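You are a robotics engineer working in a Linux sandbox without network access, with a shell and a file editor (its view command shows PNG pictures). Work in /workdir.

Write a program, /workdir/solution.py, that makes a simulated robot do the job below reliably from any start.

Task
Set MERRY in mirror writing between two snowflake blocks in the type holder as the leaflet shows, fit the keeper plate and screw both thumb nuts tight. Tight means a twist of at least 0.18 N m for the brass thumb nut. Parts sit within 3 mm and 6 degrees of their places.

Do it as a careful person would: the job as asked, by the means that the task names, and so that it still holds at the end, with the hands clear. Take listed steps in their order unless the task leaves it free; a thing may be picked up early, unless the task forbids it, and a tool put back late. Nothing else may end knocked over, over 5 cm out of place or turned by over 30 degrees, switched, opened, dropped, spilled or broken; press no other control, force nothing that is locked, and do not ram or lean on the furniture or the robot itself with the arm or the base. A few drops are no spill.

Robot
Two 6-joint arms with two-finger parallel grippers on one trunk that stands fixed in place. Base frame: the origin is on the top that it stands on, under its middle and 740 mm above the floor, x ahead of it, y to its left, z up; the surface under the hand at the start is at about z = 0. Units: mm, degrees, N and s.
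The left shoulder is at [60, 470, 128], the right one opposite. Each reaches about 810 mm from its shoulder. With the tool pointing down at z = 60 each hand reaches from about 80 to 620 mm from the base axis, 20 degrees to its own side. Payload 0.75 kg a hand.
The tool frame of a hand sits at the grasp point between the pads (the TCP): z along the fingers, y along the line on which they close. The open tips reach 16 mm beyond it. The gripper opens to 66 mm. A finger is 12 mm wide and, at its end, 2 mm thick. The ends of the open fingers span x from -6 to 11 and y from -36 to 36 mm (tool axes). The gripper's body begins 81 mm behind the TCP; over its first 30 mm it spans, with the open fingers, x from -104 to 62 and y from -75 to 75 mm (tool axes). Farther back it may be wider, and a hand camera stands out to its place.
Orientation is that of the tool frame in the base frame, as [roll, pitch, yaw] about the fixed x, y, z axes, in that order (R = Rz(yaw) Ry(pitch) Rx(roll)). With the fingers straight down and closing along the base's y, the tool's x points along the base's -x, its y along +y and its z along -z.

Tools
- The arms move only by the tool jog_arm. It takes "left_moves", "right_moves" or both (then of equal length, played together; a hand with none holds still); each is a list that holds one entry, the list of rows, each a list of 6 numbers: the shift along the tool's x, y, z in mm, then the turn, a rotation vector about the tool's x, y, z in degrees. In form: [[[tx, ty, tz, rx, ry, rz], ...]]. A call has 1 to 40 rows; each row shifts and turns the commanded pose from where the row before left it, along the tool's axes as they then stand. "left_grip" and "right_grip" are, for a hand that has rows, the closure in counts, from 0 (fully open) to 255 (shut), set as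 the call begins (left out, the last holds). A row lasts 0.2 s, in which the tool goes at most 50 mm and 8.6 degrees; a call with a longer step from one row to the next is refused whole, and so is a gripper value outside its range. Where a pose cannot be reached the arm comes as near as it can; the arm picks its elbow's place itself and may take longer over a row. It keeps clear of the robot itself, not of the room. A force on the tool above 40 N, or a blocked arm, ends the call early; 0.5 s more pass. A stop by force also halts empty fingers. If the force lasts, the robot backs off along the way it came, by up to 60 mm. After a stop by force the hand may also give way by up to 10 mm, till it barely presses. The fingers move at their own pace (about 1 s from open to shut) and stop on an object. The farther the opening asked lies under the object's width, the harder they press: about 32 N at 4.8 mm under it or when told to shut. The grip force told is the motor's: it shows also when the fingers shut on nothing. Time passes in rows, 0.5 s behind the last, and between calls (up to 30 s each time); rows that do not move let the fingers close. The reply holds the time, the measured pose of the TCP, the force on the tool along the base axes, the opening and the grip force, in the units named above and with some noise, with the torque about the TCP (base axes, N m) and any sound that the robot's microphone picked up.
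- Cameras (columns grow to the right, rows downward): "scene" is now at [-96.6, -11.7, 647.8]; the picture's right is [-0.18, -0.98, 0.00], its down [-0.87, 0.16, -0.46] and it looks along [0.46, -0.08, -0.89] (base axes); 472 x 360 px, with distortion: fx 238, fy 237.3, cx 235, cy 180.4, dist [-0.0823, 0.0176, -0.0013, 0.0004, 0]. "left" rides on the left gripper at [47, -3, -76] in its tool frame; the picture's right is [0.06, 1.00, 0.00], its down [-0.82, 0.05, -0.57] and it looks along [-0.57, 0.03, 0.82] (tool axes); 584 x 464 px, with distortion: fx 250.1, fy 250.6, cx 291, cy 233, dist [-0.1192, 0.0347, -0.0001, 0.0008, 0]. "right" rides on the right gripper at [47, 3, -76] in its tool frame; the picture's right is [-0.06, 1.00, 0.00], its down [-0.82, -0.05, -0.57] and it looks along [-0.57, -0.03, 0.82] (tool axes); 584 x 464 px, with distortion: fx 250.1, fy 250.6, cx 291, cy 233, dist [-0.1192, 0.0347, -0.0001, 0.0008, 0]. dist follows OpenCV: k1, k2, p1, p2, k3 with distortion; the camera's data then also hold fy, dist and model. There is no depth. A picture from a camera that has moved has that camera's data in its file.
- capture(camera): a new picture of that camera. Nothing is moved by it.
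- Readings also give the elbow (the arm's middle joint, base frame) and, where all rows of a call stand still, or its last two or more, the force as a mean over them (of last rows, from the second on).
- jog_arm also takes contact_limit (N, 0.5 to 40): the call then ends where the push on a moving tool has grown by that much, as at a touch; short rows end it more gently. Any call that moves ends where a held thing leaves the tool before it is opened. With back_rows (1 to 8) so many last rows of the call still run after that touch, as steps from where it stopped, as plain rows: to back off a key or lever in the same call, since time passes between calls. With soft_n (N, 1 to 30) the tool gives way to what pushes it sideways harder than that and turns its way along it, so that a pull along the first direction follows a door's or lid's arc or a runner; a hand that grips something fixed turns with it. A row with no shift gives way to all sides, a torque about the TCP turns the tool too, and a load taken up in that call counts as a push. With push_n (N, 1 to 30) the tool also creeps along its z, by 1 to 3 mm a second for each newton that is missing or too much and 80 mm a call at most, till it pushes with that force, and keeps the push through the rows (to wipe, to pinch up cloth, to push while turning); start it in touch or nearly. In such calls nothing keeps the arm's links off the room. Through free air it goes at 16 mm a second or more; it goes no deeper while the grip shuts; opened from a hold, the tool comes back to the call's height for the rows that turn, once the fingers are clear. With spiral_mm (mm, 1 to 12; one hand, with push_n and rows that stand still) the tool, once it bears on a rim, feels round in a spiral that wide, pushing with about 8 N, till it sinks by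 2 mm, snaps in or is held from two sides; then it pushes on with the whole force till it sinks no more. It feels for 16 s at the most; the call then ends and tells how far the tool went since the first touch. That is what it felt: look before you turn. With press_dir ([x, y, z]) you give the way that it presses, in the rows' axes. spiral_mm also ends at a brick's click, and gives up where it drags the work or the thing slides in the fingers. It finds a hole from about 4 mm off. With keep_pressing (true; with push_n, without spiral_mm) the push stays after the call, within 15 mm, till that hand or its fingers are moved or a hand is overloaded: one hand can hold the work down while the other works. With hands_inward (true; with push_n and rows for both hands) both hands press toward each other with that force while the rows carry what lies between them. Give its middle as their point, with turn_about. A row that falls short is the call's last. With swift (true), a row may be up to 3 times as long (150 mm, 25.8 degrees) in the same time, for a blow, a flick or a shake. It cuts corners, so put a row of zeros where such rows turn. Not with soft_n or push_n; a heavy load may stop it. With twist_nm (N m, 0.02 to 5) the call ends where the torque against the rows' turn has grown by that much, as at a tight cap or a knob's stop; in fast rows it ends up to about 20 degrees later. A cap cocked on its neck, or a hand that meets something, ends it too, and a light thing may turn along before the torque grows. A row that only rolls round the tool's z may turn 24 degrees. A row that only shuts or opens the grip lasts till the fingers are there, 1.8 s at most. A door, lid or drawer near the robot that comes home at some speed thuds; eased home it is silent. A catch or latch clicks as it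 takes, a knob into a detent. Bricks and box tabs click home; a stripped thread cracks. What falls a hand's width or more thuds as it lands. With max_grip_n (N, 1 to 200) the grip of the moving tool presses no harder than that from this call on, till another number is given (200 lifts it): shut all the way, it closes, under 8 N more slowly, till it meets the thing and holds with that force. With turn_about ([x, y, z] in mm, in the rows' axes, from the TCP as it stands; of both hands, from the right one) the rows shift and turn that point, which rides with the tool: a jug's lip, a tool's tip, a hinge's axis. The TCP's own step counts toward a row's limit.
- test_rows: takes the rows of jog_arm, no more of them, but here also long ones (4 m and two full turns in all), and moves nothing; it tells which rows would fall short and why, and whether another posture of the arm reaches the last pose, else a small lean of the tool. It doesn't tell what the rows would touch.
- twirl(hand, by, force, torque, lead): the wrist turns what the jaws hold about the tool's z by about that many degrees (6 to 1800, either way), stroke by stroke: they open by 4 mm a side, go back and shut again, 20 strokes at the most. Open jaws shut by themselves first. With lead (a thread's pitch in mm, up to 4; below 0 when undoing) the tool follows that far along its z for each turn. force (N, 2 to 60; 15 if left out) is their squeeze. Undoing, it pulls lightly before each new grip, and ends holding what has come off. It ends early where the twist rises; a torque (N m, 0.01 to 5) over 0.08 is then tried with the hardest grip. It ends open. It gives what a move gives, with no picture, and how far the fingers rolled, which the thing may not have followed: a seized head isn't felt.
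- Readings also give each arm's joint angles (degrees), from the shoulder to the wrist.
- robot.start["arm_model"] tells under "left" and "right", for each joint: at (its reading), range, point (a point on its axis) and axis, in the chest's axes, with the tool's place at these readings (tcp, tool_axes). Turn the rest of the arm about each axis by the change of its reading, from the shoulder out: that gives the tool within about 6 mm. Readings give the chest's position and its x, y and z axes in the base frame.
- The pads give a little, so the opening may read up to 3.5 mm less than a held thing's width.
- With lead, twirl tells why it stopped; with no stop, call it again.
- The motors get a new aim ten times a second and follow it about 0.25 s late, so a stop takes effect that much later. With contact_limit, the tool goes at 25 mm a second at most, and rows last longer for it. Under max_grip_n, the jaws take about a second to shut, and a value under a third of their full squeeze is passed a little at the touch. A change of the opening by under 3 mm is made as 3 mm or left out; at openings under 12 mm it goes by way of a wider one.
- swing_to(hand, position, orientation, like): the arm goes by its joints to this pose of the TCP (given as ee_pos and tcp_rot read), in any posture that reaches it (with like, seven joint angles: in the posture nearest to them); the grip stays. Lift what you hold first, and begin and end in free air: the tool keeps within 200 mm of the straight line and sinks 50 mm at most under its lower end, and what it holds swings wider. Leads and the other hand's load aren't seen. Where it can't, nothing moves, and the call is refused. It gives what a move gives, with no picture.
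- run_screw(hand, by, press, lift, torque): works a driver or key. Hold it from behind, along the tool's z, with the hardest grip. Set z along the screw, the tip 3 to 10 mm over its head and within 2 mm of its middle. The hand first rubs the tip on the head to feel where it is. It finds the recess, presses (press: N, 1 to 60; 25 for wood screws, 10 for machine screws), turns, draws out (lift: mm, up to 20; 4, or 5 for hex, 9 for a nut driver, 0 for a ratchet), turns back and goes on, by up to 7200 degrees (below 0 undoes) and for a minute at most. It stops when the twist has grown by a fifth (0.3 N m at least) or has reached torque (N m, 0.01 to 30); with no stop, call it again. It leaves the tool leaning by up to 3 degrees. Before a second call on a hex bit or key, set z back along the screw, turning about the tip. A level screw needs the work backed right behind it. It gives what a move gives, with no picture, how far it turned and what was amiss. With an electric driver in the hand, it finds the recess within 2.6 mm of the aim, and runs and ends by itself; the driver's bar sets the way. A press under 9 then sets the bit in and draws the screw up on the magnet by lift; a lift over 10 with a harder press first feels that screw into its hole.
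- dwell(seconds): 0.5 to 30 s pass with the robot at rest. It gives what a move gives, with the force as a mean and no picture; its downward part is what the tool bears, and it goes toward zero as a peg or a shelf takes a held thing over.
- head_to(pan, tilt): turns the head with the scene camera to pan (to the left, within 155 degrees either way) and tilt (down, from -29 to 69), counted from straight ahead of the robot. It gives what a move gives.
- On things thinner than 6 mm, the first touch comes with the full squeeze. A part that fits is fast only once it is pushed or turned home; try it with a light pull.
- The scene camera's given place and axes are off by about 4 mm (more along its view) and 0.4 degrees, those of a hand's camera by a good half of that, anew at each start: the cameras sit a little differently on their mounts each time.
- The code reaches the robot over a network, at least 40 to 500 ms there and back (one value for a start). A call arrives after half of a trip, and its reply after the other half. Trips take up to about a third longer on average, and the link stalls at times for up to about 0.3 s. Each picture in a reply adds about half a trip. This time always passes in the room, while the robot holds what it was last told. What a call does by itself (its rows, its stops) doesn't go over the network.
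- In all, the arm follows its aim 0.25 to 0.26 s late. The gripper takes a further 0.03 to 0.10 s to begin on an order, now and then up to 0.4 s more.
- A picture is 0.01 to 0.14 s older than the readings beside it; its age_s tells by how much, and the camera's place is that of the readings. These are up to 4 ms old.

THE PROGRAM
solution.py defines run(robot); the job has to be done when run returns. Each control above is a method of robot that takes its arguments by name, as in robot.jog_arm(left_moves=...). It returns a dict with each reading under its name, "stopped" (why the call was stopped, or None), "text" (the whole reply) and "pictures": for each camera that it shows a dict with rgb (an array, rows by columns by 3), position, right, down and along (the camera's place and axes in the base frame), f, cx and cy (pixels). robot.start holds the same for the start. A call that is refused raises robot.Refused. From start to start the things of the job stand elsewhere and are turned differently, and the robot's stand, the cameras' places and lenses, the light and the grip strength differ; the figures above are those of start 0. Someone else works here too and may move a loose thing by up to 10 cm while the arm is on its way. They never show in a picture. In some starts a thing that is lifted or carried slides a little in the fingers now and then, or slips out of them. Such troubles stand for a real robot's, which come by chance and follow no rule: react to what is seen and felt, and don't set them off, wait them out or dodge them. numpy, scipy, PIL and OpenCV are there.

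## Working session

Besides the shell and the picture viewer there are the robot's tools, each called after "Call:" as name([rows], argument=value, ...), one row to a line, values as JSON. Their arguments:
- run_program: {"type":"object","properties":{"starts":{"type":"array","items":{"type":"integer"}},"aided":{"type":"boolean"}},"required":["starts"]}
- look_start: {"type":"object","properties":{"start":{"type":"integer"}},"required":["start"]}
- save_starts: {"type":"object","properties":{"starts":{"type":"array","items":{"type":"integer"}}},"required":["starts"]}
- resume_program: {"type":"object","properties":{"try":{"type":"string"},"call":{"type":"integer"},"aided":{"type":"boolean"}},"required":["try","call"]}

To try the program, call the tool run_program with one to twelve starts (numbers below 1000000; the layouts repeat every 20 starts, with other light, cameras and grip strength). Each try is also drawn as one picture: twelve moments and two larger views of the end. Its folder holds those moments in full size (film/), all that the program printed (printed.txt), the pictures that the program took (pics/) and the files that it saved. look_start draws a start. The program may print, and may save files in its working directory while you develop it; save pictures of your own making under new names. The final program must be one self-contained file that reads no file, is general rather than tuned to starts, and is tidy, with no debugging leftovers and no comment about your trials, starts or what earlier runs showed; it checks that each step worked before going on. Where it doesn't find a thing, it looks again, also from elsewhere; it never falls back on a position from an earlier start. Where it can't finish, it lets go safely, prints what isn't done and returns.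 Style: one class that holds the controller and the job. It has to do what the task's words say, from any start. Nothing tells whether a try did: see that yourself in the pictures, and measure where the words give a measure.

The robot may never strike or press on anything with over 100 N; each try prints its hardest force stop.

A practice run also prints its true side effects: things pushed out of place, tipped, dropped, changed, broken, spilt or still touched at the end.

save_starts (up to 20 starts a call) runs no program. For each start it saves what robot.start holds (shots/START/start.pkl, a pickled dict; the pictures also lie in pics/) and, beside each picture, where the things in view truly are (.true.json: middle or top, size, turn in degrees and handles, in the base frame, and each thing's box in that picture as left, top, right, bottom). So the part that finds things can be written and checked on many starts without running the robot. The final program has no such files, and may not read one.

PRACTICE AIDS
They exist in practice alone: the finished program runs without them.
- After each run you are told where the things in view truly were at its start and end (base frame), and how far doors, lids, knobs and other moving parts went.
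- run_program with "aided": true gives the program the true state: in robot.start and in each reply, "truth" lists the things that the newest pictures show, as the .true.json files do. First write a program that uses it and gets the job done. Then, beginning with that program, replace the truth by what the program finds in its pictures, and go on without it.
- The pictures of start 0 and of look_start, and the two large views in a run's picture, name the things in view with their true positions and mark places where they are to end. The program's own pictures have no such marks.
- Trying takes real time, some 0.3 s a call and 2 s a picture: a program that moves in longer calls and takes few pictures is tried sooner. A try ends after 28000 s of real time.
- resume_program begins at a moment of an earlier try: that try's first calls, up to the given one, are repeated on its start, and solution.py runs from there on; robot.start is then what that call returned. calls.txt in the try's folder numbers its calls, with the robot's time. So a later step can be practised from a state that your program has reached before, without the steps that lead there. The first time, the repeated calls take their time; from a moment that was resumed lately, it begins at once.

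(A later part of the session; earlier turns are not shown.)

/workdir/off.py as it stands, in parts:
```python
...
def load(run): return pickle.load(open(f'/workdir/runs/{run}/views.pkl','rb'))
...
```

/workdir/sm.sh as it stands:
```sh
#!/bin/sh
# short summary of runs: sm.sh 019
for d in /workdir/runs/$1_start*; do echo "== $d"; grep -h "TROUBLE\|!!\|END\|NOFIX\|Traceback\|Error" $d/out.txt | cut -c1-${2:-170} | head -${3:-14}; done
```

```bash
cd /workdir && cat src/e_job.py
```

```text
    # ------------------------------------------------------------------ getting ready

    def get_ready(self):
        """Put both hands aside, calibrate their cameras and find the board."""
        for arm in self.arms:
            self.park(arm)
            if not self.calibrate(arm, self.view_of(self.robot.capture(camera=arm.name)["pictures"][arm.name])):
                raise RuntimeError(f"the {arm.name} camera does not show its fingers")
        for pan, tilt in ((0, 62), (-12, 55), (12, 68), (0, 48)):
            self.robot.head_to(pan=pan, tilt=tilt)
            board = self.find_board(self.view_of(self.robot.capture(camera="scene")["pictures"]["scene"]))
            if board is not None:
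                self.board = board
                return
        raise RuntimeError("the board is not in sight")

    # ------------------------------------------------------------------ loose parts

    def note_parts(self, view, kind, middle, reach):
        """Bring the list of loose parts up to date with those like this kind that lie around a point."""
        find = {PLATE: self.find_plates, NUT: self.find_nuts}.get(kind, self.find_blocks)
        seen = [part for part in find(view, middle, reach)
                if kind == PLATE or outside(part.pose[:2, 3], HOLDER_HALF) > 8]
        self.loose = seen + [old for old in self.loose if all(apart(old.pose, new.pose) > 18 for new in seen)]
        return seen

    def search(self, kind):
        """A loose part of this kind; if none is known, the mat is looked over from one place after another."""
        first = {PLATE: (60, -60), NUT: (0, -215)}.get(kind, (0, 215))
        places = [first, *sorted(plane((-60, -250), (60, 250), (120, 100)).reshape(-1, 2),
                                 key=lambda place: np.linalg.norm(place - first))]
        while all(part.kind != kind for part in self.loose):
            if not places:
                raise RuntimeError(f"the {kind} is not in sight")
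            x, y = places.pop(0)
            arm = self.left if y > 0 else self.right
            self.travel(arm, downward((x, y + arm.side * 100, 170 if kind == PLATE else 140), arm.side * 90, 20))
            view = self.look(arm)
            if view.fixed:
                self.note_parts(view, kind, (x, y), 125)
        return min((part for part in self.loose if part.kind == kind), key=lambda part: apart(part.pose, np.eye(4)))

    def forget(self, part):
        self.loose = [other for other in self.loose if other is not part]

    def sight(self, arm, part, reach):
        """Look again at a part that the hand is about to take, and at what lies within reach of it."""
        view = self.look(arm)
        self.forget(part)
        if part.kind == PLATE or outside(part.pose[:2, 3], HOLDER_HALF) < 8:
            pose, score = self.fit_part(view, part.kind, part.pose, (4, 4, 3, 1, 1, 2), face_only=True)
            seen = [SimpleNamespace(kind=part.kind, pose=pose)] if score > 0.7 else []
        else:
            seen = self.note_parts(view, part.kind, part.pose[:2, 3], reach)
        for new in seen:
            if new.kind == SNOWFLAKE and abs(yaw_of(np.linalg.inv(part.pose) @ new.pose)) > 90:
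                new.pose = new.pose @ upright(0, 0, 0, 180)
            if (new.kind == part.kind and apart(part.pose, new.pose) < 8
                    and abs(yaw_of(np.linalg.inv(part.pose) @ new.pose)) < 10):
                return new
        raise RuntimeError(f"the {part.kind} is no longer where it was seen")

    @staticmethod
    def grip_at(yaw, tilt, height):
        """The tool in a part's frame, with the pads on its middle and the fingertips at this height."""
        grip = downward((0, 0, 0), yaw, tilt)
        lowest, pad = placed(grip, [(TIP_X[0], 0, TIP_Z), (np.mean(TIP_X), 0, TIP_Z - 6 - max(-height, 0) / 2)])
        return nudged(grip, (-pad[0], -pad[1], height - lowest[2]))

    def grips(self, arm, part):
        """The grips with which an arm can fit a part, and then all that will lift it; the best come first."""
        ahead = arm.side * 90
        if part.kind == NUT:
            fitting = [downward((0, 0, TIP_Z + 3), ahead + turn) for turn in (0, 45, -45, 90, -90, 135, -135, 180)]
            return fitting, fitting
        if part.kind == PLATE:
            height = max(-9.0, MAT_Z + 1 - part.pose[2, 3])
            return [self.grip_at(ahead, tilt, height) for tilt in (15, 22, 0)], []
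        return ([self.grip_at(ahead, tilt, FOOT_TOP + 2.5) for tilt in (20, 12)],
                [self.grip_at(ahead + turn, tilt, FOOT_TOP + 2.5) for tilt in (20, 10, 0) for turn in (0, 180, 90, -90)])

    def has_room(self, arm, part, tool):
        """Whether the arm reaches this pose and the way up from it, with the hand clear of all but the part."""
        gap = OPENINGS.get(part.kind, BLOCK_OPENING)
        hand = placed(tool, HAND)
        fingers = placed(tool, [(x, side * (gap / 2 + y), TIP_Z - 12) for x in (-4, 3, 11)
                                for side in (-1, 1) for y in (0, 8)])
        halves = {PLATE: PLATE_HALF, NUT: (NUT_RADIUS, NUT_RADIUS)}
        return ((hand[:, 0] < LEAFLET_X + LEAFLET_LEAN * hand[:, 2] - 6).all()
                and np.linalg.norm(placed(self.board, hand)[:, :2], axis=1).min() > TRUNK_RADIUS
                and all(outside(placed(np.linalg.inv(other.pose), fingers), halves.get(other.kind, BODY_HALF)).min() > 3
                        for other in self.loose if other is not part)
                and all(self.joints_for(arm, nudged(tool, (0, 0, up))) is not None for up in (0, 55)))

    def plan_shift(self, arm, part):
        """An arm, its grip and a free spot on the mat to bring a part to, so that this arm can fit it from there."""
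        spots = [upright(*spot, MAT_Z) for spot in plane((-110, -60), (110, 280), 10.0).reshape(-1, 2)
                 if outside(spot, HOLDER_HALF) > 40 and (spot[0] < 0 or spot[1] > HOLDER_HALF[1])]
        spots = sorted((spot for spot in spots if all(apart(other.pose, spot) > 44 for other in self.loose
                                                      if other is not part)), key=lambda spot: apart(spot, part.pose))
        fitting = self.grips(arm, part)[0][0]
        for hand in sorted(self.arms, key=lambda hand: hand is not arm):
            for grip in self.grips(hand, part)[1]:
                if self.has_room(hand, part, part.pose @ grip):
                    for spot in spots:
                        if self.has_room(hand, part, spot @ grip) and self.has_room(arm, part, spot @ fitting):
                            return hand, grip, spot
        self.forget(part)
        raise RuntimeError(f"there is no room to grip the {part.kind}")

    def take(self, arm, part, grip, back):
        """Grip a part and measure how it sits in the hand; back is where it may be put down."""
        self.set_gap(arm, OPENINGS.get(part.kind, BLOCK_OPENING))
        self.travel(arm, nudged(part.pose @ grip, (0, 0, 50)))
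        part = self.sight(arm, part, 70)
        if not self.has_room(arm, part, part.pose @ grip):
            raise RuntimeError(f"something is in the way beside the {part.kind}")
        self.move(arm, nudged(part.pose @ grip, (0, 0, 22)))
        part = self.sight(arm, part, 12)
        self.forget(part)
        self.move(arm, nudged(part.pose @ grip, (0, 0, 4)), 10)
        self.steer(arm, part.pose @ grip)
        self.set_gap(arm, 0)
        view = self.look(arm)
        on_holder = outside(part.pose[:2, 3], HOLDER_HALF) < 8
        pose, score = self.fit_part(view, part.kind, part.pose, (2, 2, 1 if part.kind in WIDTHS else 0, 0, 0, 3), on_holder)
        self.say("grip", part.kind, arm.gap, view.fixed, score, offset(view.tool, pose @ grip))
        if score < 0.6 or not self.grips_width(arm, part.kind):
            raise RuntimeError(f"the fingers have missed the {part.kind}")
        held = np.linalg.inv(view.tool) @ pose
        arm.load = SimpleNamespace(kind=part.kind, held=held, face=held, back=back)
        arm.load.face = self.face_in_hand(arm, view)

    @staticmethod
    def grips_width(arm, kind):
        return -4.5 < arm.gap - WIDTHS.get(kind, BLOCK_WIDTH) < 2

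    def face_in_hand(self, arm, view):
        """The pose, in the tool's frame, in which the held part's upper face is seen."""
        spread = {PLATE: (2, 2, 3, 2, 1, 1), NUT: (1, 1, 3, 1, 1, 0)}.get(arm.load.kind, (1, 2, 3, 0, 0, 1))
        best = 0.0, None
        for slide in (0, 3, 6, 9):
            pose, score = self.fit_part(view, arm.load.kind, nudged(view.tool @ arm.load.face, (0, 0, -slide)), spread, True)
            best = max(best, (score, pose), key=lambda fit: fit[0])
            if score > 0.75:
                break
        self.say("   face", arm.gap, view.fixed, best[0], slide, None if best[1] is None else offset(view.tool @ arm.load.face, best[1]))
        if best[0] < 0.55 or not self.grips_width(arm, arm.load.kind):
            raise RuntimeError(f"the {arm.load.kind} has slipped")
        return np.linalg.inv(view.tool) @ best[1]

    def check_hold(self, arm):
        """Look how the part now sits in the hand; gives its pose."""
        load = arm.load
        face = self.face_in_hand(arm, self.look(arm))
        load.held, load.face = face @ np.linalg.inv(load.face) @ load.held, face
        return self.tool(arm) @ load.held

    @staticmethod
    def holding(arm, pose):
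        """The tool's pose that puts the held part at this pose."""
        return pose @ np.linalg.inv(arm.load.held)

    def release(self, arm):
        self.set_gap(arm, OPENINGS.get(arm.load.kind, BLOCK_OPENING))
        arm.load = None

    def put_down(self, arm, check=True):
        """Stand the held part on the place that was kept for it."""
        load = arm.load
        self.travel(arm, self.holding(arm, nudged(load.back, (0, 0, 26))))
        if check:
            self.check_hold(arm)
        self.move(arm, self.holding(arm, nudged(load.back, (0, 0, 4))), 10)
        self.steer(arm, self.holding(arm, load.back))
        self.release(arm)
        self.loose.append(SimpleNamespace(kind=load.kind, pose=load.back))

    def shift(self, arm, part):
        """Move a part to a free spot on the mat from which this arm can fit it."""
        hand, grip, spot = self.plan_shift(arm, part)
        self.say("shift", part.kind, hand.name, offset(np.eye(4), part.pose), spot[:2, 3])
        self.take(hand, part, grip, spot)
        self.put_down(hand)

    def fetch(self, arm, kind, goal):
        """Get a part of this kind into the hand, with a grip that suits its goal."""
        for _ in range(3):
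            part = self.search(kind)
            if kind in (SNOWFLAKE, PLATE) and abs(yaw_of(part.pose)) > 90:
                part.pose = part.pose @ upright(0, 0, 0, 180)
            for grip in self.grips(arm, part)[0]:
                if self.has_room(arm, part, part.pose @ grip) and self.has_room(arm, part, goal @ grip):
                    return self.take(arm, part, grip, part.pose)
            self.shift(arm, part)
        raise RuntimeError(f"the {kind} cannot be gripped as it is needed")

    def free_hands(self):
        """Put down what a hand still holds, and lift the hands clear."""
        for arm in self.arms:
            if arm.load and self.grips_width(arm, arm.load.kind):
                self.put_down(arm, check=False)
            arm.load = None
            if arm.gap < BLOCK_OPENING - 3 or WIDTHS[PLATE] - 5 < arm.gap < FULL_GAP - 3:
                self.set_gap(arm, min(max(arm.gap + 14, BLOCK_OPENING), FULL_GAP))
            if self.tool(arm)[2, 3] < TRAVEL_Z - 5:
                self.move(arm, nudged(self.tool(arm), (0, 0, TRAVEL_Z - self.tool(arm)[2, 3])))

    # ------------------------------------------------------------------ the blocks

    @staticmethod
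    def entering(x, y, z, lean=ENTRY_LEAN):
        """A block's pose as it leans toward the robot, its lower edge at height z."""
        return frame((x - FOOT_HALF[0], y, z), (0, -lean, 0)) @ frame((FOOT_HALF[0], 0, 0))

    def insert_block(self, arm, slot):
        """Dip the held block's near edge into the holder, bring it to the wall, lay it flat and slide it home."""
        def at(*place):
            return self.holding(arm, self.entering(*place))

        entry, home = min(slot + 2.5, SLOTS[-1]), upright(0, slot, FLOOR_Z)
        self.travel(arm, at(3, slot + 5, 44))
        self.check_hold(arm)
        for _ in range(4):
            self.move(arm, at(3.5, slot + 3.5, 26), 10)
            self.check_hold(arm)
            self.steer(arm, at(3, entry, RIM_Z + 2.5), (1.2, 0.8, 1.5, 1.5, 1.5, 0.5))
            self.say("  over", offset(self.entering(3, entry, RIM_Z + 2.5), self.tool(arm) @ arm.load.held))
            self.steer(arm, at(2, entry, RIM_Z - 1.5))
            self.say("  dip ", offset(self.entering(0, entry, FLOOR_Z), self.tool(arm) @ arm.load.held))
            for _ in range(3):
                self.steer(arm, at(-0.8, entry - 0.3, RIM_Z - 3))
                self.say("  wall", offset(self.entering(0, entry, FLOOR_Z), self.tool(arm) @ arm.load.held))
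                if offset(at(0, entry, FLOOR_Z), self.tool(arm))[0] < 0.5:
                    break
            error = offset(self.tool(arm), at(-0.3, entry - 0.6, FLOOR_Z + 1, 1.5))
            self.nudge(arm, error[:3], error[3:])
            miss = offset(home, self.check_hold(arm))
            self.say("  seen", miss)
            if abs(miss[0]) < 1.2 and miss[2] < 3.8:
                self.steer(arm, at(0, slot, FLOOR_Z + 1, 1.5), (2, 0.6, 2.5, 9, 9, 9))
                self.say("  slid", offset(home, self.tool(arm) @ arm.load.held))
                return self.release(arm)
        raise RuntimeError(f"the {arm.load.kind} does not go into the holder")

    def read_line(self, expected):
        """How many blocks stand rightly in the holder, counted from its start, and what else stands on it."""
        best = -1, []
        for x, y, z in ((0, 5, 100), (-25, 0, 115), (25, 10, 115)):
            self.travel(self.left, downward((x, y, z), 90, 20))
            view = self.look(self.left)
            blocks = [block for block in self.find_blocks(view, (0, 0), np.array([40, 95]), FLOOR_Z)
                      if outside(block.pose[:2, 3], HOLDER_HALF) < 8]
            self.say("line", view.fixed, [(b.kind[:2], round(b.score, 2), *offset(np.eye(4), b.pose)[[0, 1, 5]].round(1).tolist()) for b in sorted(blocks, key=lambda b: b.pose[1, 3])])
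            count = 0
            for kind, slot in zip(LINE, SLOTS):
                right = [block for block in blocks if block.kind == kind
                         and abs(block.pose[0, 3]) < 1.6 and abs(block.pose[1, 3] - slot) < 2
                         and abs(wrapped(yaw_of(block.pose), 180 if kind == SNOWFLAKE else 360)) < 3]
                if not right:
                    break
                count, blocks = count + 1, [block for block in blocks if block is not right[0]]
            if view.fixed and (count, -len(blocks)) > (best[0], -len(best[1])):
                best = count, blocks
            if best[0] >= expected and not best[1]:
                break
        if best[0] < 0:
            raise RuntimeError("the holder cannot be made out")
        return best

    def set_line(self):
        """Set block after block; one that stands wrongly on the holder is taken off first."""
        for _ in range(3 * len(LINE)):
            self.count, strays = self.read_line(self.count)
            if strays:
                self.shift(self.left, max(strays, key=lambda block: block.pose[1, 3]))
            elif self.count == len(LINE):
                return
            else:
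                self.fetch(self.left, LINE[self.count], upright(0, SLOTS[self.count], FLOOR_Z))
                self.insert_block(self.left, SLOTS[self.count])
                self.count += 1
        raise RuntimeError("the blocks do not stay in their places")

    # ------------------------------------------------------------------ the plate and the nuts

    def slip_over_studs(self, arm, y, holes):
        """Bring the held part's holes over the studs and let it down a little way on them."""
        top = upright(0, y, STUD_TOP)
        self.travel(arm, self.holding(arm, nudged(top, (0, 0, 18))))
        self.check_hold(arm)
        for aim in ((0, 0), (0, 0), (1, 0), (-1, 0), (0, 1), (0, -1)):
            self.move(arm, self.holding(arm, nudged(top, (*aim, 5))), 10)
            lowering, stalls, height = False, 0, np.inf
            for _ in range(12):
                pose = self.check_hold(arm)
                misses = placed(pose, holes) - placed(top, holes) - (*aim, 0)
                stalls = stalls + 1 if lowering and misses[:, 2].max() > height - 1 else 0
                height = misses[:, 2].max()
                self.say("  holes", misses.round(1).tolist(), lowering, stalls)
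                if height < -4:
                    return
                if stalls > 4:
                    break
                lowering = lowering or np.linalg.norm(misses[:, :2], axis=1).max() < 0.8
                error = offset(pose, nudged(top, (*aim, 2)))
                if lowering:
                    error[2:5] = -3.5 * (stalls < 2), 0, 0
                self.nudge(arm, error[:3], error[3:] * (np.abs(error[3:]) > ((1, 2, 0.25) if len(holes) > 1 else (2, 2, 99))))
        raise RuntimeError(f"the {arm.load.kind} does not go over the studs")

    def plate_seated(self):
        self.travel(self.right, downward((0, -10, 120), -90, 20))
        pose, score = self.fit_part(self.look(self.right), PLATE, upright(0, 0, REST_Z), (2, 2, 3, 2, 2, 1))
        miss = offset(upright(0, 0, REST_Z), pose)
        self.say("plate", score, miss)
        return score > 0.7 and (np.abs(miss) < (2, 2, 1.5, 1, 3, 1.5)).all()

    def fit_plate(self):
        arm = self.right
        self.fetch(arm, PLATE, upright(0, 0, REST_Z + 11))
        self.slip_over_studs(arm, 0, [(0, -STUD_Y, 0), (0, STUD_Y, 0)])
        for _ in range(3):
            tips = placed(self.tool(arm), (TIP_X[0], 0, TIP_Z))[2]
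            fall = min(tips - RIM_Z - 2, (self.tool(arm) @ arm.load.held)[2, 3] - REST_Z)
            if fall > 1.5:
                self.nudge(arm, (*-(self.tool(arm) @ arm.load.held)[:2, 3], -min(fall, 5)))
        self.say("  release", offset(np.eye(4), self.tool(arm) @ arm.load.held))
        self.release(arm)
        if not self.plate_seated():
            raise RuntimeError("the keeper plate does not lie on the holder")

    def nut_on_stud(self, arm, y):
        """The pose of the nut that the hand's camera shows on a stud, or None."""
        view = self.look(arm)
        pose, score = max((self.fit_part(view, NUT, upright(0, y, z), (1, 1, 3, 0, 0, 0)) for z in (25, 30, 35)),
                          key=lambda fit: fit[1])
        self.say("  nut", view.fixed, score, pose[:3, 3], "tool", view.tool[:3, 3])
        return pose if score > 0.55 and apart(pose, upright(0, y, 0)) < 2.5 else None

    def screw_nut(self, arm, y):
        """Run a nut down its stud stroke by stroke, then tighten it in small steps by the wrist's twist."""
        idle = [0.0]
        for _ in range(16):
            self.roll(arm, STROKE_START - arm.spin * arm.joints[5], 23)
            nut = self.nut_on_stud(arm, y)
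            if nut is None:
                raise RuntimeError("the thumb nut is not on its stud")
            self.steer(arm, nudged(self.tool(arm), (*nut[:2, 3], SCREW_Z) - self.tool(arm)[:3, 3]), (1.3, 1.3, 2, 9, 9, 9))
            self.set_gap(arm, 0)
            if nut[2, 3] > REST_Z + PLATE_THICK + 3.5:
                self.nudge(arm, (0, 0, -1.5))
            stopped, twist = self.roll(arm, STROKE, twist_nm=0.1)
            self.say("  stroke", stopped, twist, arm.gap, arm.joints[5])
            if not stopped:
                idle.append(twist)
            goal = TIGHT + np.clip(np.median(idle), 0, 0.15)
            while stopped and twist < goal and arm.spin * arm.joints[5] < STROKE_START + STROKE + 55:
                twist = self.roll(arm, 3)[1]
                self.say("    twist", twist, goal, arm.joints[5])
            self.set_gap(arm, OPENINGS[NUT])
            if stopped and twist >= goal:
                nut = self.nut_on_stud(arm, y)
                if nut is not None and nut[2, 3] < REST_Z + PLATE_THICK + 2:
                    return
        raise RuntimeError("the thumb nut does not come tight on the plate")

    def fit_nut(self, arm):
        y = arm.side * STUD_Y
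        self.fetch(arm, NUT, upright(0, y, REST_Z + PLATE_THICK))
        self.slip_over_studs(arm, y, [(0, 0, 0)])
        self.release(arm)
        self.screw_nut(arm, y)

    # ------------------------------------------------------------------ the job

    def say(self, *words):
        pass

    def persist(self, step):
        """Carry out a step, and begin it anew where something goes wrong; True if it is done."""
        for _ in range(8):
            try:
                self.free_hands()
                step()
                return True
            except (RuntimeError, self.robot.Refused) as trouble:
                print(f"Trouble: {trouble}")
                self.say("TROUBLE", trouble)
        return False

    def run(self):
        steps = {"finding the board": self.get_ready, "setting the blocks": self.set_line,
                 "fitting the keeper plate": self.fit_plate,
                 "tightening the right thumb nut": lambda: self.fit_nut(self.right),
                 "tightening the left thumb nut": lambda: self.fit_nut(self.left)}
        left = list(steps)
        while left and self.persist(steps[left[0]]):
            left.pop(0)
        self.persist(lambda: [self.park(arm) for arm in self.arms if not arm.parked])
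        print("Not done: " + ", ".join(left) if left else "Done.")
        self.say("END", left)


def run(robot):
    TypeSetter(robot).run()
```

```bash
cd /workdir && ./sm.sh 019 200 30; ls runs | tail -20; cat off.py vw.py tr.py
```

```text
== /workdir/runs/019_start20
[341 v89] TROUBLE the thumb nut is no longer where it was seen
[351 v92] TROUBLE the fingers have missed the thumb nut
[487 v122] END []
== /workdir/runs/019_start21
[491 v111] END []
== /workdir/runs/019_start22
[110 v24] TROUBLE the M does not go into the holder
[588 v137] END []
== /workdir/runs/019_start23
[386 v93] TROUBLE something is in the way beside the thumb nut
[386 v93] TROUBLE the left arm cannot reach [-86. -46.  80.]
[386 v93] TROUBLE the left arm cannot reach [-86. -46.  80.]
[386 v93] TROUBLE the left arm cannot reach [-86. -46.  80.]
[386 v93] TROUBLE the left arm cannot reach [-86. -46.  80.]
[386 v93] TROUBLE the left arm cannot reach [-86. -46.  80.]
[386 v93] TROUBLE the left arm cannot reach [-86. -46.  80.]
[386 v93] TROUBLE the left arm cannot reach [-86. -46.  80.]
[386 v93] TROUBLE the left arm cannot reach [-86. -46.  80.]
[386 v93] TROUBLE the left arm cannot reach [-86. -46.  80.]
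[386 v93] TROUBLE the left arm cannot reach [-86. -46.  80.]
[386 v93] TROUBLE the left arm cannot reach [-86. -46.  80.]
[386 v93] TROUBLE the left arm cannot reach [-86. -46.  80.]
[386 v93] TROUBLE the left arm cannot reach [-86. -46.  80.]
[386 v93] TROUBLE the left arm cannot reach [-86. -46.  80.]
[386 v93] TROUBLE the left arm cannot reach [-86. -46.  80.]
[386 v93] END ['tightening the left thumb nut']
== /workdir/runs/019_start24
[480 v109] END []
== /workdir/runs/019_start25
[472 v116] END []
009_start3
010_start0
011_start0
011_start2
012_start1
012_start10
012_start2
013_start0
014_start0
015_start0
016_start0
017_start1
017_start10
018_start10
019_start20
019_start21
019_start22
019_start23
019_start24
019_start25
"""Offline harness: a TypeSetter without a robot, and views rebuilt from a run's views.pkl."""
import pickle,sys,time
exec(open('/workdir/core.py').read())
np.set_printoptions(suppress=True,linewidth=220,precision=2)
class R: start=pickle.load(open('/workdir/shots/0/start.pkl','rb'))
S=TypeSetter(R)
def load(run): return pickle.load(open(f'/workdir/runs/{run}/views.pkl','rb'))
def view(v):
    w=S.view_of(v['picture']); w.pose=v['pose']; arm=SimpleNamespace(mount=v['mount'],gap=v['gap'])
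    S.hide_fingers(w,arm); w.tool=v['tool']; w.fixed=v['fixed']; return w
def truth(v,key):
    T=v['truth'] or []
    return [(t['centre'],t['yaw']+90,t['tilt']) for t in T if key in t['name']]
import pickle,sys,numpy as np,cv2
# vw.py run cols scale idx...
V=pickle.load(open(f'runs/{sys.argv[1]}/views.pkl','rb')); cols=int(sys.argv[2]); sc=float(sys.argv[3])
ims=[]
for i in sys.argv[4:]:
    v=V[int(i)]; im=cv2.resize(np.ascontiguousarray(v['picture']['rgb'][...,::-1]),None,fx=sc,fy=sc,interpolation=cv2.INTER_CUBIC if sc>1 else cv2.INTER_AREA)
    cv2.putText(im,f"v{i} {v['fixed']}",(5,18),0,0.6,(0,255,255),2); ims.append(im)
while len(ims)%cols: ims.append(0*ims[0])
cv2.imwrite('tmp/a.png',np.vstack([np.hstack(ims[i:i+cols]) for i in range(0,len(ims),cols)]))
import pickle,sys,numpy as np
np.set_printoptions(suppress=True,precision=1,linewidth=200)
V=pickle.load(open(f'/workdir/runs/{sys.argv[1]}/views.pkl','rb'))
H=None
for i in range(int(sys.argv[2]),min(len(V),int(sys.argv[3])+1)):
    v=V[i];T=v['truth'] or []
    for t in T:
        if 'holder' in t['name']: H=np.array(t['centre'])*(1,1,0)
    print(i,v['call'],v['fixed'],v['tool'][:3,3],v['bias'],[(t['name'].replace('letter ','')[:6],*(np.array(t['centre'])-H).astype(int).tolist(),int(t['yaw']+90),t['tilt']) for t in T if H is not None and any(k in t['name'] for k in sys.argv[4:])])
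```

```bash
cd /workdir && d=$(ls -d runs/019_start20*); grep -n "v8[4-9]\|v9[0-9]" $d/out.txt | cut -c1-220; echo; d=$(ls -d runs/019_start22*); grep -n "v1[4-9]\]\|v2[0-9]\]\|v3[0-4]\]" $d/out.txt | cut -c1-220
```

```text
130:[318 v84]   nut True 0.76 [  -0.7 -112.6   24.2] tool [  -1.8 -111.7   46.3]
131:[319 v84] shift thumb nut right [  30.  -215.1    8.     0.     0.     0. ] [-80. -40.]
132:[329 v87] grip thumb nut 26.90 True 0.88 [-0.2 -0.   0.8  0.1 -0.2 -0.1]
133:[329 v87]    face 26.90 True 0.89 0 [-0.  -0.2 -0.1 -0.7 -0.  -0. ]
134:[333 v88]    face 26.90 True 0.79 0 [ 0.2 -0.4 -1.4  0.9 -0.4  0. ]
135:[341 v89] TROUBLE the thumb nut is no longer where it was seen
136:[351 v92] grip thumb nut 26.60 True 0.19 [-8.   1.  -8.8  1.1  1.1 -0.5]
137:[351 v92] TROUBLE the fingers have missed the thumb nut

26:[67 v15] grip M 20.90 True 0.95 [ 0.3  0.   0.9  0.  -0.2 -0. ]
27:[67 v15]    face 20.90 True 0.97 0 [-0.2  0.1  1.6  0.   0.   0. ]
28:[71 v16]    face 20.90 True 0.96 0 [ 0.   0.2 -0.2  0.  -0.  -0. ]
29:[73 v17]    face 20.90 True 0.96 0 [-0.  -0.   0.2  0.   0.  -0.1]
30:[74 v17]   over [-1.3 -0.3 -1.4  0.2  0.1 -0.1]
31:[75 v17]   dip  [ 1.8 -1.   5.   0.   0.  -0.1]
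32:[76 v17]   wall [0.2 0.6 0.3 0.2 0.1 0. ]
33:[78 v18]    face 20.90 True 0.97 0 [ 0.1 -0.  -0.1 -0.   0.   0.3]
34:[78 v18]   seen [-1.9  1.2  5.9 -0.3 -1.2  0.3]
35:[80 v19]    face 20.90 True 0.96 0 [-0.   0.1 -0.2  0.1 -0.  -0.4]
36:[84 v19]   over [ 0.5 -0.8  1.2 -1.1 -0.2 -0.3]
37:[85 v19]   dip  [ 3.2 -1.3  9.8 -1.2 -0.3 -0.2]
38:[86 v19]   wall [-0.2 -0.4  1.8 -1.3 -0.6 -0.2]
39:[88 v20]    face 20.90 True 0.97 0 [ 0.1 -0.  -0.  -0.   0.   0.5]
40:[88 v20]   seen [-0.9  0.1  5.4 -1.1 -1.8  0.4]
41:[90 v21]    face 20.90 True 0.96 0 [-0.1  0.   0.1  0.  -0.  -0.3]
42:[94 v21]   over [-0.1 -0.8 -0.2 -0.7  0.1 -0.4]
43:[95 v21]   dip  [ 3.  -1.   6.2 -0.9 -0.  -0.2]
44:[96 v21]   wall [-0.2 -2.3  5.6 -1.1 -0.2 -0.2]
45:[98 v22]    face 20.90 True 0.97 0 [ 0.  -0.  -0.2 -0.   0.   0.3]
46:[98 v22]   seen [-2.2 -0.4  6.  -1.8 -1.9  0.2]
47:[100 v23]    face 20.90 True 0.96 0 [-0.1  0.   0.3  0.   0.  -0.3]
48:[106 v23]   over [-0.2 -0.8  1.5 -0.2 -0.3 -0.1]
49:[107 v23]   dip  [ 3.4 -1.2  9.8 -0.4 -0.4 -0. ]
50:[108 v23]   wall [ 0.5  1.4  0.1 -0.3 -0.3  0. ]
51:[110 v24]    face 20.90 True 0.97 0 [ 0.1 -0.  -0.2 -0.   0.   0.4]
52:[110 v24]   seen [-0.9 -0.2  5.8 -1.  -1.8  0.3]
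53:[110 v24] TROUBLE the M does not go into the holder
54:[119 v25] line True [('sn', (0.96), -0.1, -66.6, -179.8)]
55:[128 v28] grip M 20.90 True 0.95 [-0.1  0.6  0.5  0.3  0.2  0.2]
56:[128 v28]    face 20.90 True 0.97 0 [-0.2  0.1  1.4  0.   0.  -0.2]
57:[132 v29]    face 20.90 True 0.96 0 [ 0.   0.1  0.3 -0.  -0.   0.1]
58:[134 v30]    face 20.90 True 0.97 0 [-0.  -0.   0.   0.  -0.  -0.1]
59:[139 v30]   over [-0.3 -0.5 -0.1  0.5  0.4  0. ]
60:[140 v30]   dip  [2.1 0.4 3.7 0.4 0.4 0.1]
61:[141 v30]   wall [-0.   0.3  2.1  0.4  0.3  0.1]
62:[143 v31]    face 20.90 True 0.97 0 [ 0.  -0.   0.  -0.   0.   0.2]
63:[143 v31]   seen [-0.2  0.8  4.  -0.4 -1.8  0. ]
64:[145 v32]    face 20.90 True 0.97 0 [-0.   0.  -0.1  0.  -0.  -0.2]
65:[146 v32]   over [-0.4  0.5 -0.1 -0.5 -0.  -0.4]
66:[147 v32]   dip  [ 3.4 -1.2  6.6 -1.2 -0.3 -0.3]
67:[148 v32]   wall [-0.3 -1.6  3.3 -1.3 -0.5 -0.2]
68:[150 v33]    face 20.90 True 0.97 0 [ 0.   0.   0.1 -0.   0.   0.3]
69:[150 v33]   seen [-2.   0.   6.5 -1.4 -1.9  0.2]
70:[152 v34]    face 20.90 True 0.97 0 [-0.   0.  -0.1  0.   0.  -0.2]
71:[157 v34]   over [-0.  -0.3  0.  -0.8 -0.1 -0.1]
72:[158 v34]   dip  [ 3.1  0.2  3.7 -1.  -0.2  0. ]
73:[159 v34]   wall [ 0.3 -0.6  2.8 -1.1 -0.3  0.1]
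```

```bash
cd /workdir && python3 vw.py 019_start20 3 0.7 87 88 89 90 91 92 && python3 tr.py 019_start20 85 98 nut; sed -n 137,150p runs/019_start20/out.txt | cut -c1-200; sed -n 73,100p runs/019_start22/out.txt | cut -c1-200
```

```text
85 323 True [  30.4 -215.5   74.3] [-0.   0.5 -0.7  1.9 -0.7  1. ] [('brass ', 30, -215, 16, 0, 0), ('brass ', -1, -112, 32, 258, 0)]
86 325 True [  29.7 -215.    48.4] [ 0.   0.5 -0.6  1.9 -0.7  1. ] [('brass ', 30, -215, 16, 0, 0), ('brass ', -1, -112, 32, 258, 0)]
87 329 True [  29.9 -214.7   26.7] [ 0.2  0.5 -0.7  1.9 -0.6  1.1] [('brass ', 30, -215, 16, 0, 0), ('brass ', -1, -112, 32, 258, 0)]
88 333 True [-77.9 -38.2  54.1] [-0.2  0.3 -0.9  2.1 -0.5  0.8] [('brass ', -78, -38, 43, 0, 0), ('brass ', -1, -112, 32, 258, 0)]
89 341 True [-74.7 -38.7  69.9] [ 0.1  0.6 -0.3 -2.1  1.1  1.3] [('brass ', -55, 10, 16, -6, 0), ('brass ', -1, -112, 32, 258, 0)]
90 345 True [-57.7  11.2  76.8] [ 0.1  0.3  0.1 -2.1  0.9  1.4] [('brass ', -55, 10, 16, -6, 0), ('brass ', -1, -112, 32, 258, 0)]
91 347 True [-55.4   9.3  50.8] [ 0.1  0.4 -0.1 -2.1  1.   1.4] [('brass ', -55, 10, 16, -6, 0), ('brass ', -1, -112, 32, 258, 0)]
92 351 True [-47.2   9.5  34.9] [ 0.1  0.3  0.  -2.2  1.   1.4] [('brass ', -47, 9, 16, -8, 0), ('brass ', -1, -112, 32, 258, 0)]
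93 357 True [  -0.6 -315.5  138.4] [ 0.2  0.4 -0.3  1.7 -0.9  1.3] [('brass ', -47, 9, 16, -9, 0), ('brass ', -1, -112, 32, 258, 0)]
94 359 True [ -61.8 -349.7  138.4] [ 0.3  0.3 -0.2  1.7 -0.8  1.4] [('brass ', -47, 9, 16, -9, 0), ('brass ', -1, -112, 32, 258, 0)]
95 361 True [  60.9 -350.1  139.3] [ 0.1  0.2 -0.2  1.7 -0.7  1.2] [('brass ', -47, 9, 16, -9, 0), ('brass ', -1, -112, 32, 258, 0)]
96 363 True [ -59.2 -250.2  140.7] [-0.1  0.3 -0.4  1.9 -0.7  1. ] [('brass ', -47, 9, 16, -9, 0), ('brass ', -1, -112, 32, 258, 0)]
97 365 True [  59.1 -250.4  139.1] [ 0.1  0.2 -0.3  1.7 -0.7  1.2] [('brass ', -47, 9, 16, -9, 0), ('brass ', -1, -112, 32, 258, 0)]
98 367 True [ -58.2 -149.5  141.8] [-0.2  0.3 -0.6  2.1 -0.5  0.8] [('brass ', -47, 9, 16, -9, 0), ('brass ', -1, -112, 32, 258, 0)]
[351 v92] TROUBLE the fingers have missed the thumb nut
[383 v104] grip thumb nut 25.60 True 0.74 [-0.1  1.9 -8.1  0.8  0.2 -0.5]
[383 v104]    face 25.60 True 0.81 0 [-0.3  0.3 -0.6 -0.2  1.9 -0. ]
[386 v105]    face 25.60 True 0.79 0 [-0.4  0.6 -1.5 -0.2 -0.6  0. ]
[388 v106]    face 25.60 True 0.83 0 [ 0.  -0.2  0.4 -0.1  0.2  0. ]
[388 v106]   holes [[1.6, -0.8, 7.7]] False 0
[390 v107]    face 25.60 True 0.83 0 [-0.1  0.4 -0.6  0.3 -0.2 -0. ]
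[390 v107]   holes [[0.4, 1.5, -0.5]] False 0
[392 v108]    face 25.60 True 0.79 0 [-0.   0.   0.   0.1  0.2 -0. ]
[392 v108]   holes [[-1.0, 0.9, -0.5]] False 0
[394 v109]    face 25.60 True 0.82 0 [ 0.1 -0.1  0.2 -0.1 -0.3  0. ]
[394 v109]   holes [[0.1, -1.4, 3.5]] False 0
[396 v110]    face 25.60 True 0.77 0 [ 0.   0.2 -0.2  0.1 -0.2 -0. ]
[396 v110]   holes [[0.1, 0.6, 1.0]] False 0
[159 v34]   wall [ 0.3 -0.6  2.8 -1.1 -0.3  0.1]
[161 v35]    face 20.90 True 0.97 0 [ 0.   0.   0.  -0.   0.   0.3]
[161 v35]   seen [-0.3  0.5  4.2 -1.3 -1.6  0.3]
[163 v36]    face 20.90 True 0.97 0 [-0.   0.  -0.   0.  -0.  -0.2]
[168 v36]   over [ 0.6 -0.1  0.2 -1.1 -0.5 -0.4]
[169 v36]   dip  [ 3.1 -1.3  9.  -1.3 -0.6 -0.3]
[170 v36]   wall [ 0.1 -1.2  2.6 -1.6 -0.8 -0.3]
[172 v37]    face 20.90 True 0.97 0 [ 0.   0.  -0.  -0.   0.   0.1]
[172 v37]   seen [-0.3  1.4  3.3 -0.6 -1.7  0. ]
[174 v37]   slid [-0.1 -0.2  1.  -0.4 -1.5  0.1]
[178 v38] line True [('sn', (0.96), -0.2, -66.6, -179.9), ('M', (0.98), -0.4, -44.6, 0.1)]
[187 v41] grip E 20.90 True 0.94 [-0.1 -1.1  1.6 -0.3 -0.1 -0.1]
[187 v41]    face 20.90 True 0.98 0 [ 0.1 -0.3  3.9 -0.  -0.  -0.2]
[191 v42]    face 20.90 True 0.97 0 [ 0.   0.1 -0.3  0.   0.  -0.2]
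[193 v43]    face 20.90 True 0.97 0 [ 0.  -0.   0.1 -0.   0.   0.1]
[196 v43]   over [ 0.3 -0.9  0.8 -0.5  0.3  0.2]
[197 v43]   dip  [ 2.6  0.3  3.5 -0.6  0.3  0.1]
[198 v43]   wall [-0.   0.3  1.8 -0.6  0.3  0.2]
[200 v44]    face 20.90 True 0.98 0 [ 0.  -0.   0.1 -0.   0.   0.2]
[200 v44]   seen [-0.1  0.2  0.3 -0.6 -1.8  0.1]
[200 v44]   slid [-0.1  0.2  0.3 -0.6 -1.8  0.1]
[204 v45] line True [('sn', (0.96), -0.2, -66.6, -180.0), ('M', (0.97), -0.5, -44.6, -0.1), ('E', (0.98), -0.4, -22.8, 0.2)]
[213 v48] grip R 20.90 True 0.95 [-0.1  0.2 -0.1  0.   0.   0.5]
[213 v48]    face 20.90 True 0.98 0 [ 0.  -0.2  2.4  0.  -0.  -0. ]
[217 v49]    face 20.90 True 0.98 0 [-0.1 -0.   0.2  0.   0.  -0.2]
[219 v50]    face 20.90 True 0.98 0 [-0.  -0.   0.2  0.  -0.  -0.1]
[223 v50]   over [-0.2  0.8 -1.3  0.2  0.  -0.4]
[224 v50]   dip  [ 3.3 -0.8  5.2 -0.3  0.  -0.3]
```

View /workdir/tmp/a.png

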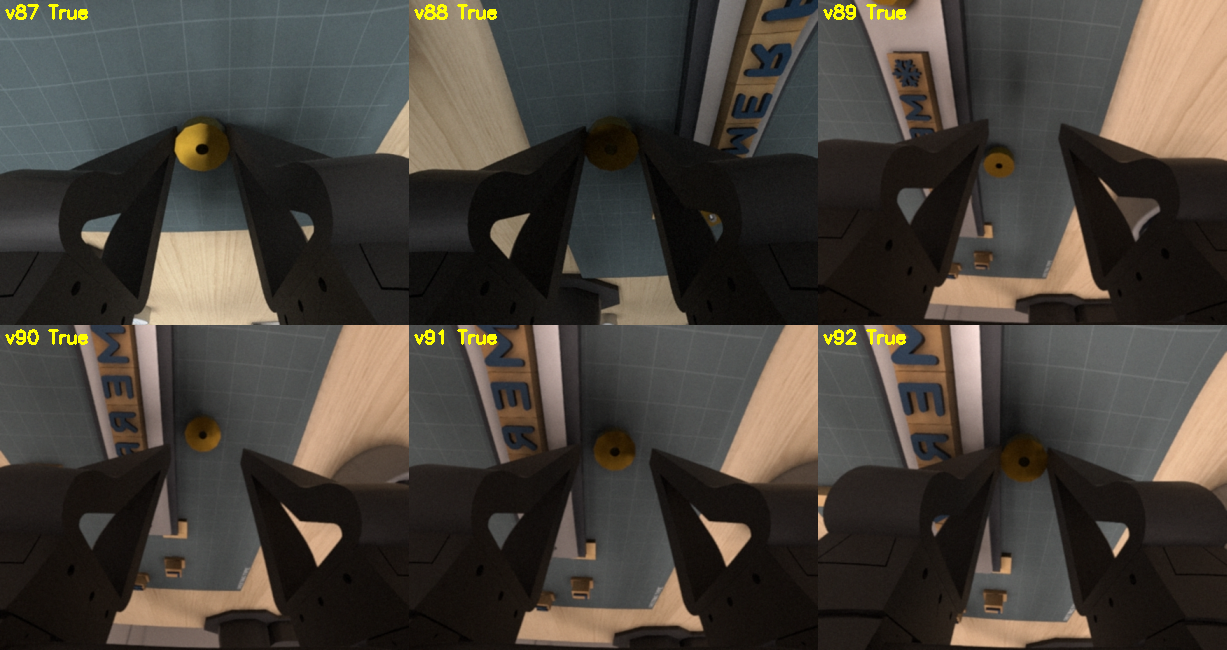

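```bash
cd /workdir && python3 vw.py 019_start22 3 0.7 17 18 20 22 24 31 && python3 - <<'E'
import pickle,numpy as np
np.set_printoptions(suppress=True,precision=2,linewidth=200)
V=pickle.load(open('runs/019_start22/views.pkl','rb'))
print(V[18]['truth'][0].keys())
for i in range(15,39):
    v=V[i];T=v['truth']
    H=[t for t in T if 'holder' in t['name']]
    M=[t for t in T if t['name'].endswith(' M') or 'M block' in t['name'] or ' M ' in t['name']]
    print(i,[(t['name'],t['centre'],t['yaw'],t['tilt']) for t in H+M])
E
```

```text
dict_keys(['name', 'centre', 'size', 'yaw', 'tilt', 'foot_top_z'])
15 [('iron type holder', [250.0, -60.0, 26.0], -90.0, 0)]
16 [('iron type holder', [250.0, -60.0, 26.0], -90.0, 0)]
17 [('iron type holder', [250.0, -60.0, 26.0], -90.0, 0)]
18 [('iron type holder', [250.0, -60.0, 26.0], -90.0, 0)]
19 [('iron type holder', [250.0, -60.0, 26.0], -90.0, 0)]
20 [('iron type holder', [250.0, -60.0, 26.0], -90.0, 0)]
21 [('iron type holder', [250.0, -60.0, 26.0], -90.0, 0)]
22 [('iron type holder', [250.0, -60.0, 26.0], -90.0, 0)]
23 [('iron type holder', [250.0, -60.0, 26.0], -90.0, 0)]
24 [('iron type holder', [250.0, -60.0, 26.0], -90.0, 0)]
25 [('iron type holder', [250.0, -60.0, 26.0], -90.0, 0)]
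26 [('iron type holder', [250.0, -60.0, 26.0], -90.0, 0)]
27 [('iron type holder', [250.0, -60.0, 26.0], -90.0, 0)]
28 [('iron type holder', [250.0, -60.0, 26.0], -90.0, 0)]
29 [('iron type holder', [250.0, -60.0, 26.0], -90.0, 0)]
30 [('iron type holder', [250.0, -60.0, 26.0], -90.0, 0)]
31 [('iron type holder', [250.0, -60.0, 26.0], -90.0, 0)]
32 [('iron type holder', [250.0, -60.0, 26.0], -90.0, 0)]
33 [('iron type holder', [250.0, -60.0, 26.0], -90.0, 0)]
34 [('iron type holder', [250.0, -60.0, 26.0], -90.0, 0)]
35 [('iron type holder', [250.0, -60.0, 26.0], -90.0, 0)]
36 [('iron type holder', [250.0, -60.0, 26.0], -90.0, 0)]
37 [('iron type holder', [250.0, -60.0, 26.0], -90.0, 0)]
38 [('iron type holder', [250.0, -60.0, 26.0], -90.0, 0)]
```

View /workdir/tmp/a.png

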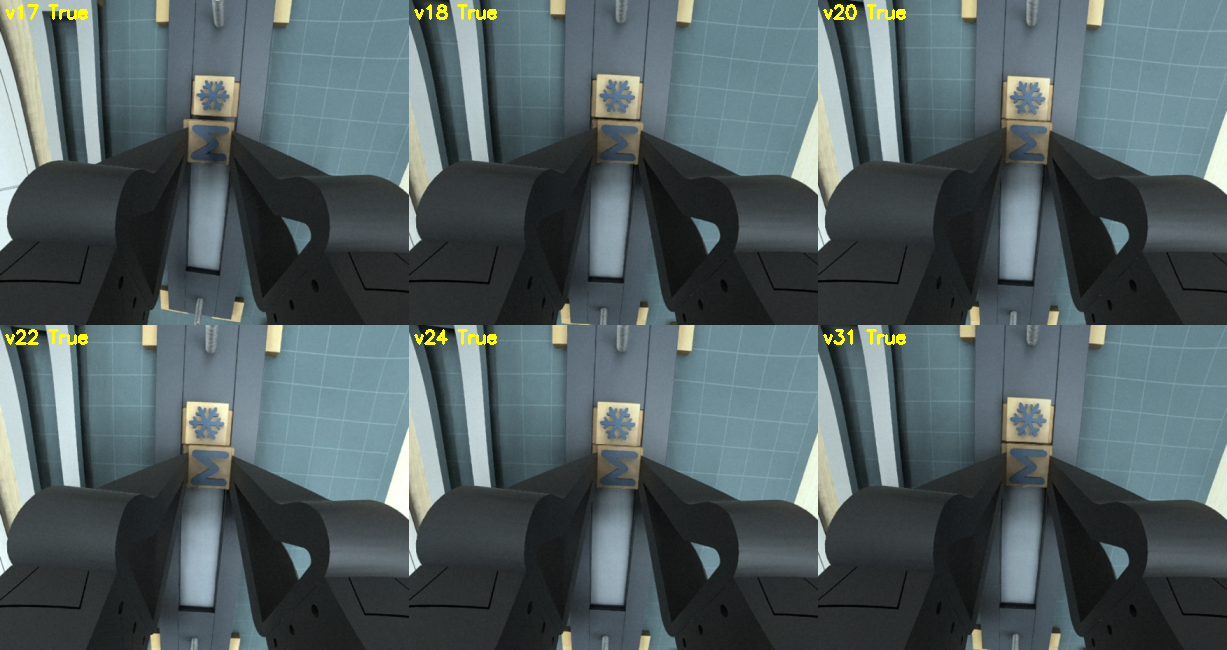

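```bash
cd /workdir && for s in 20 21 22 23 24 25; do echo $s; grep -h " seen \| grip [MERYs]" runs/019_start$s/out.txt | awk '{ if ($3=="grip") printf "\n%s: ", $4; else {$1="";$2="";$3=""; printf "%s", $0} }' | sed 's/  */ /g' | cut -c1-230; echo; done
```

```text
20

snowflake: [-0.1 2.8 0.2 0.6 -1.6 0.4]
M: [-0.2 2.7 0.5 0.7 -1.6 0.3]
E: [-0.2 2.3 0.1 0.2 -1.3 -0.2]
R: [-0.1 2.5 0.8 0.4 -1.4 0.3]
R: [-0.1 3. 0.8 0.4 -1.9 0.2]
Y: [-0.2 2.9 0.6 0.2 -1.6 0.3]
snowflake: [-0.1 -1. 1.7 0. -1.5 -0.4]

21

snowflake: [-0.3 2.2 3.2 0.2 -1.6 -0.4]
M: [-0.4 2. 1. 0. -1.3 0. ]
E: [-0.4 2. 2.6 -1. -1.9 0.1]
R: [-0.2 0. 4.7 -0.7 -1.7 -0.1] [-0.1 1.8 2.2 -1. -2.1 -0.1]
R: [-0.3 2.7 4.7 -0.9 -1.8 -0.1] [-0.9 0.2 5.7 -1. -2.3 -0.1] [-0.3 2. 1.9 -0.3 -1.6 -0.1]
Y: [-0.4 1. 1.6 -0.6 -1.8 0.3]
snowflake: [-0.4 -0.3 2.7 -0.2 -1.2 0.2]

22

snowflake: [-2.6 1.7 9.4 -0.9 -1.5 0.1] [-2. -0.3 7. -1.7 -1.8 -0.2] [-0.1 1.1 3.6 -1.1 -1.7 -0.4]
M: [-1.9 1.2 5.9 -0.3 -1.2 0.3] [-0.9 0.1 5.4 -1.1 -1.8 0.4] [-2.2 -0.4 6. -1.8 -1.9 0.2] [-0.9 -0.2 5.8 -1. -1.8 0.3]
M: [-0.2 0.8 4. -0.4 -1.8 0. ] [-2. 0. 6.5 -1.4 -1.9 0.2] [-0.3 0.5 4.2 -1.3 -1.6 0.3] [-0.3 1.4 3.3 -0.6 -1.7 0. ]
E: [-0.1 0.2 0.3 -0.6 -1.8 0.1]
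R: [-0.1 1.8 0.9 0.1 -1.5 -0.3]
R: [-0.1 0.3 4.6 -0.7 -1.5 0. ] [-0.1 2.4 1. -0.5 -1.5 0. ]
Y: [-0.4 0.6 3.1 -0.4 -1.3 0.1]
snowflake: [-0.5 -1.2 3.7 -0.6 -1.5 -0.3]

23

snowflake: [-0.2 1.5 0.8 0.8 -1.4 0.3]
M: [-0.1 1.7 0.7 0.1 -1.8 0.3]
E: [-0.2 1.9 0.6 -0.1 -1.7 0.2]
R: [-0.1 3.7 0.5 0.7 -1.4 0.5]
R: [-0.2 3.6 0.8 -0.1 -1.8 0.4]
Y: [-0.3 2.9 -0.1 0. -2. -0.1]
snowflake: [-0.5 -0.9 2.8 -0.2 -1.8 0.3]

24

snowflake: [-0.3 3.7 1.2 0.1 -1.5 -0.3]
M: [-0.3 2.3 1.1 -0.5 -1.7 -0. ]
E: [-0.2 2.7 0.4 0.2 -1.6 -0.1]
R: [-0. 1.2 0.3 -0.1 -1.5 -0.2]
R: [-0.2 2. 2.6 -0.4 -1.8 0.3]
Y: [-0.3 0.9 1.1 -0.6 -2. 0.3]
snowflake: 
snowflake: [-0.4 -0.5 2.4 -0.6 -1.8 -0.1]

25

snowflake: [-0.1 3.9 0.9 0.4 -1.9 0.1]
M: [-0.3 3.4 0.6 0.8 -1.5 0.4]
E: [-0.2 2.9 0.3 -0. -1.9 0.5]
R: [ 0.1 3. 0.5 0.8 -1.6 0.6]
R: [-0.2 3.3 0.8 0.7 -1.5 0.5]
Y: [-0.2 3.9 0.4 0.9 -1.8 0.8]
snowflake: [-0.4 -0.1 2.2 -0.1 -1.8 0.1]
```

```bash
cd /workdir && ls runs/019_start22; sed -n 72,80p runs/019_start22/calls.txt | cut -c1-600; ls runs/019_start22/pics | head; sed -n 1,25p runs/019_start22/out.txt | cut -c1-200
```

```text
calls.txt
film
film.png
out.txt
pics
printed.txt
solution.py
views.pkl
72 100.5 s jog_arm
73 100.6 s capture
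74 101.9 s jog_arm
75 103.0 s jog_arm
76 104.0 s jog_arm
77 105.1 s jog_arm
78 105.2 s capture
79 106.7 s jog_arm
80 106.8 s capture
000_left.json
000_left.png
000_right.json
000_right.png
000_scene.json
000_scene.png
002_left.json
002_left.png
005_right.json
005_right.png
[8 v-1] LOOK 0 [ 2.5 -0.9 -1.3  0.4  3.4  2.7] (array([12, 11]), array([1901.3, 1866.2])) 1 [247.  -63.9  -0.3] (np.int64(71), (1.0), (0.36882411717709546))
[8 v0] line True []
[19 v4] grip snowflake 20.90 True 0.94 [-0.1  0.2  2.  -0.2 -0.2 -0.1]
[19 v4]    face 20.90 True 0.96 0 [-0.2 -0.2  2.2 -0.  -0.  -0. ]
[23 v5]    face 20.90 True 0.95 0 [ 0.   0.2 -0.3 -0.   0.   0. ]
[25 v6]    face 20.90 True 0.95 0 [-0.   0.  -0.1 -0.  -0.   0. ]
[29 v6]   over [ 0.4 -0.2 -0.7  1.1  0.4  0.4]
[30 v6]   dip  [ 3.3 -0.6  4.9  0.9  0.3  0.3]
[31 v6]   wall [0.4 1.5 1.5 1.2 0.4 0.5]
[33 v7]    face 20.90 True 0.96 0 [ 0.1 -0.1  0.9  0.  -0.  -0. ]
[33 v7]   seen [-2.6  1.7  9.4 -0.9 -1.5  0.1]
[35 v8]    face 20.90 True 0.95 0 [ 0.1  0.1 -0.9 -0.   0.   0. ]
[38 v8]   over [-0.6 -0.2 -0.3 -0.9 -0.5  0.1]
[39 v8]   dip  [ 2.7 -1.   5.2 -1.3 -0.6  0.3]
[40 v8]   wall [ 0.5  0.8  0.5 -1.  -0.6  0.4]
[42 v9]    face 20.90 True 0.96 0 [ 0.  -0.1  0.9  0.  -0.  -0. ]
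[42 v9]   seen [-2.  -0.3  7.  -1.7 -1.8 -0.2]
[44 v10]    face 20.90 True 0.95 0 [ 0.1  0.1 -0.9 -0.   0.   0. ]
[48 v10]   over [-0.7 -1.3  0.3 -1.4 -0.5  0.3]
[49 v10]   dip  [ 2.5  0.7  2.  -1.3 -0.5  0.4]
[50 v10]   wall [ 0.4 -0.9  3.6 -1.5 -0.6  0.4]
[52 v11]    face 20.90 True 0.96 0 [ 0.  -0.1  0.8  0.  -0.  -0.1]
[52 v11]   seen [-0.1  1.1  3.6 -1.1 -1.7 -0.4]
[54 v11]   slid [ 0.3  0.2  1.2 -1.  -1.7 -0.3]
[58 v12] line True [('sn', (0.96), -0.4, -66.3, -179.9)]
```

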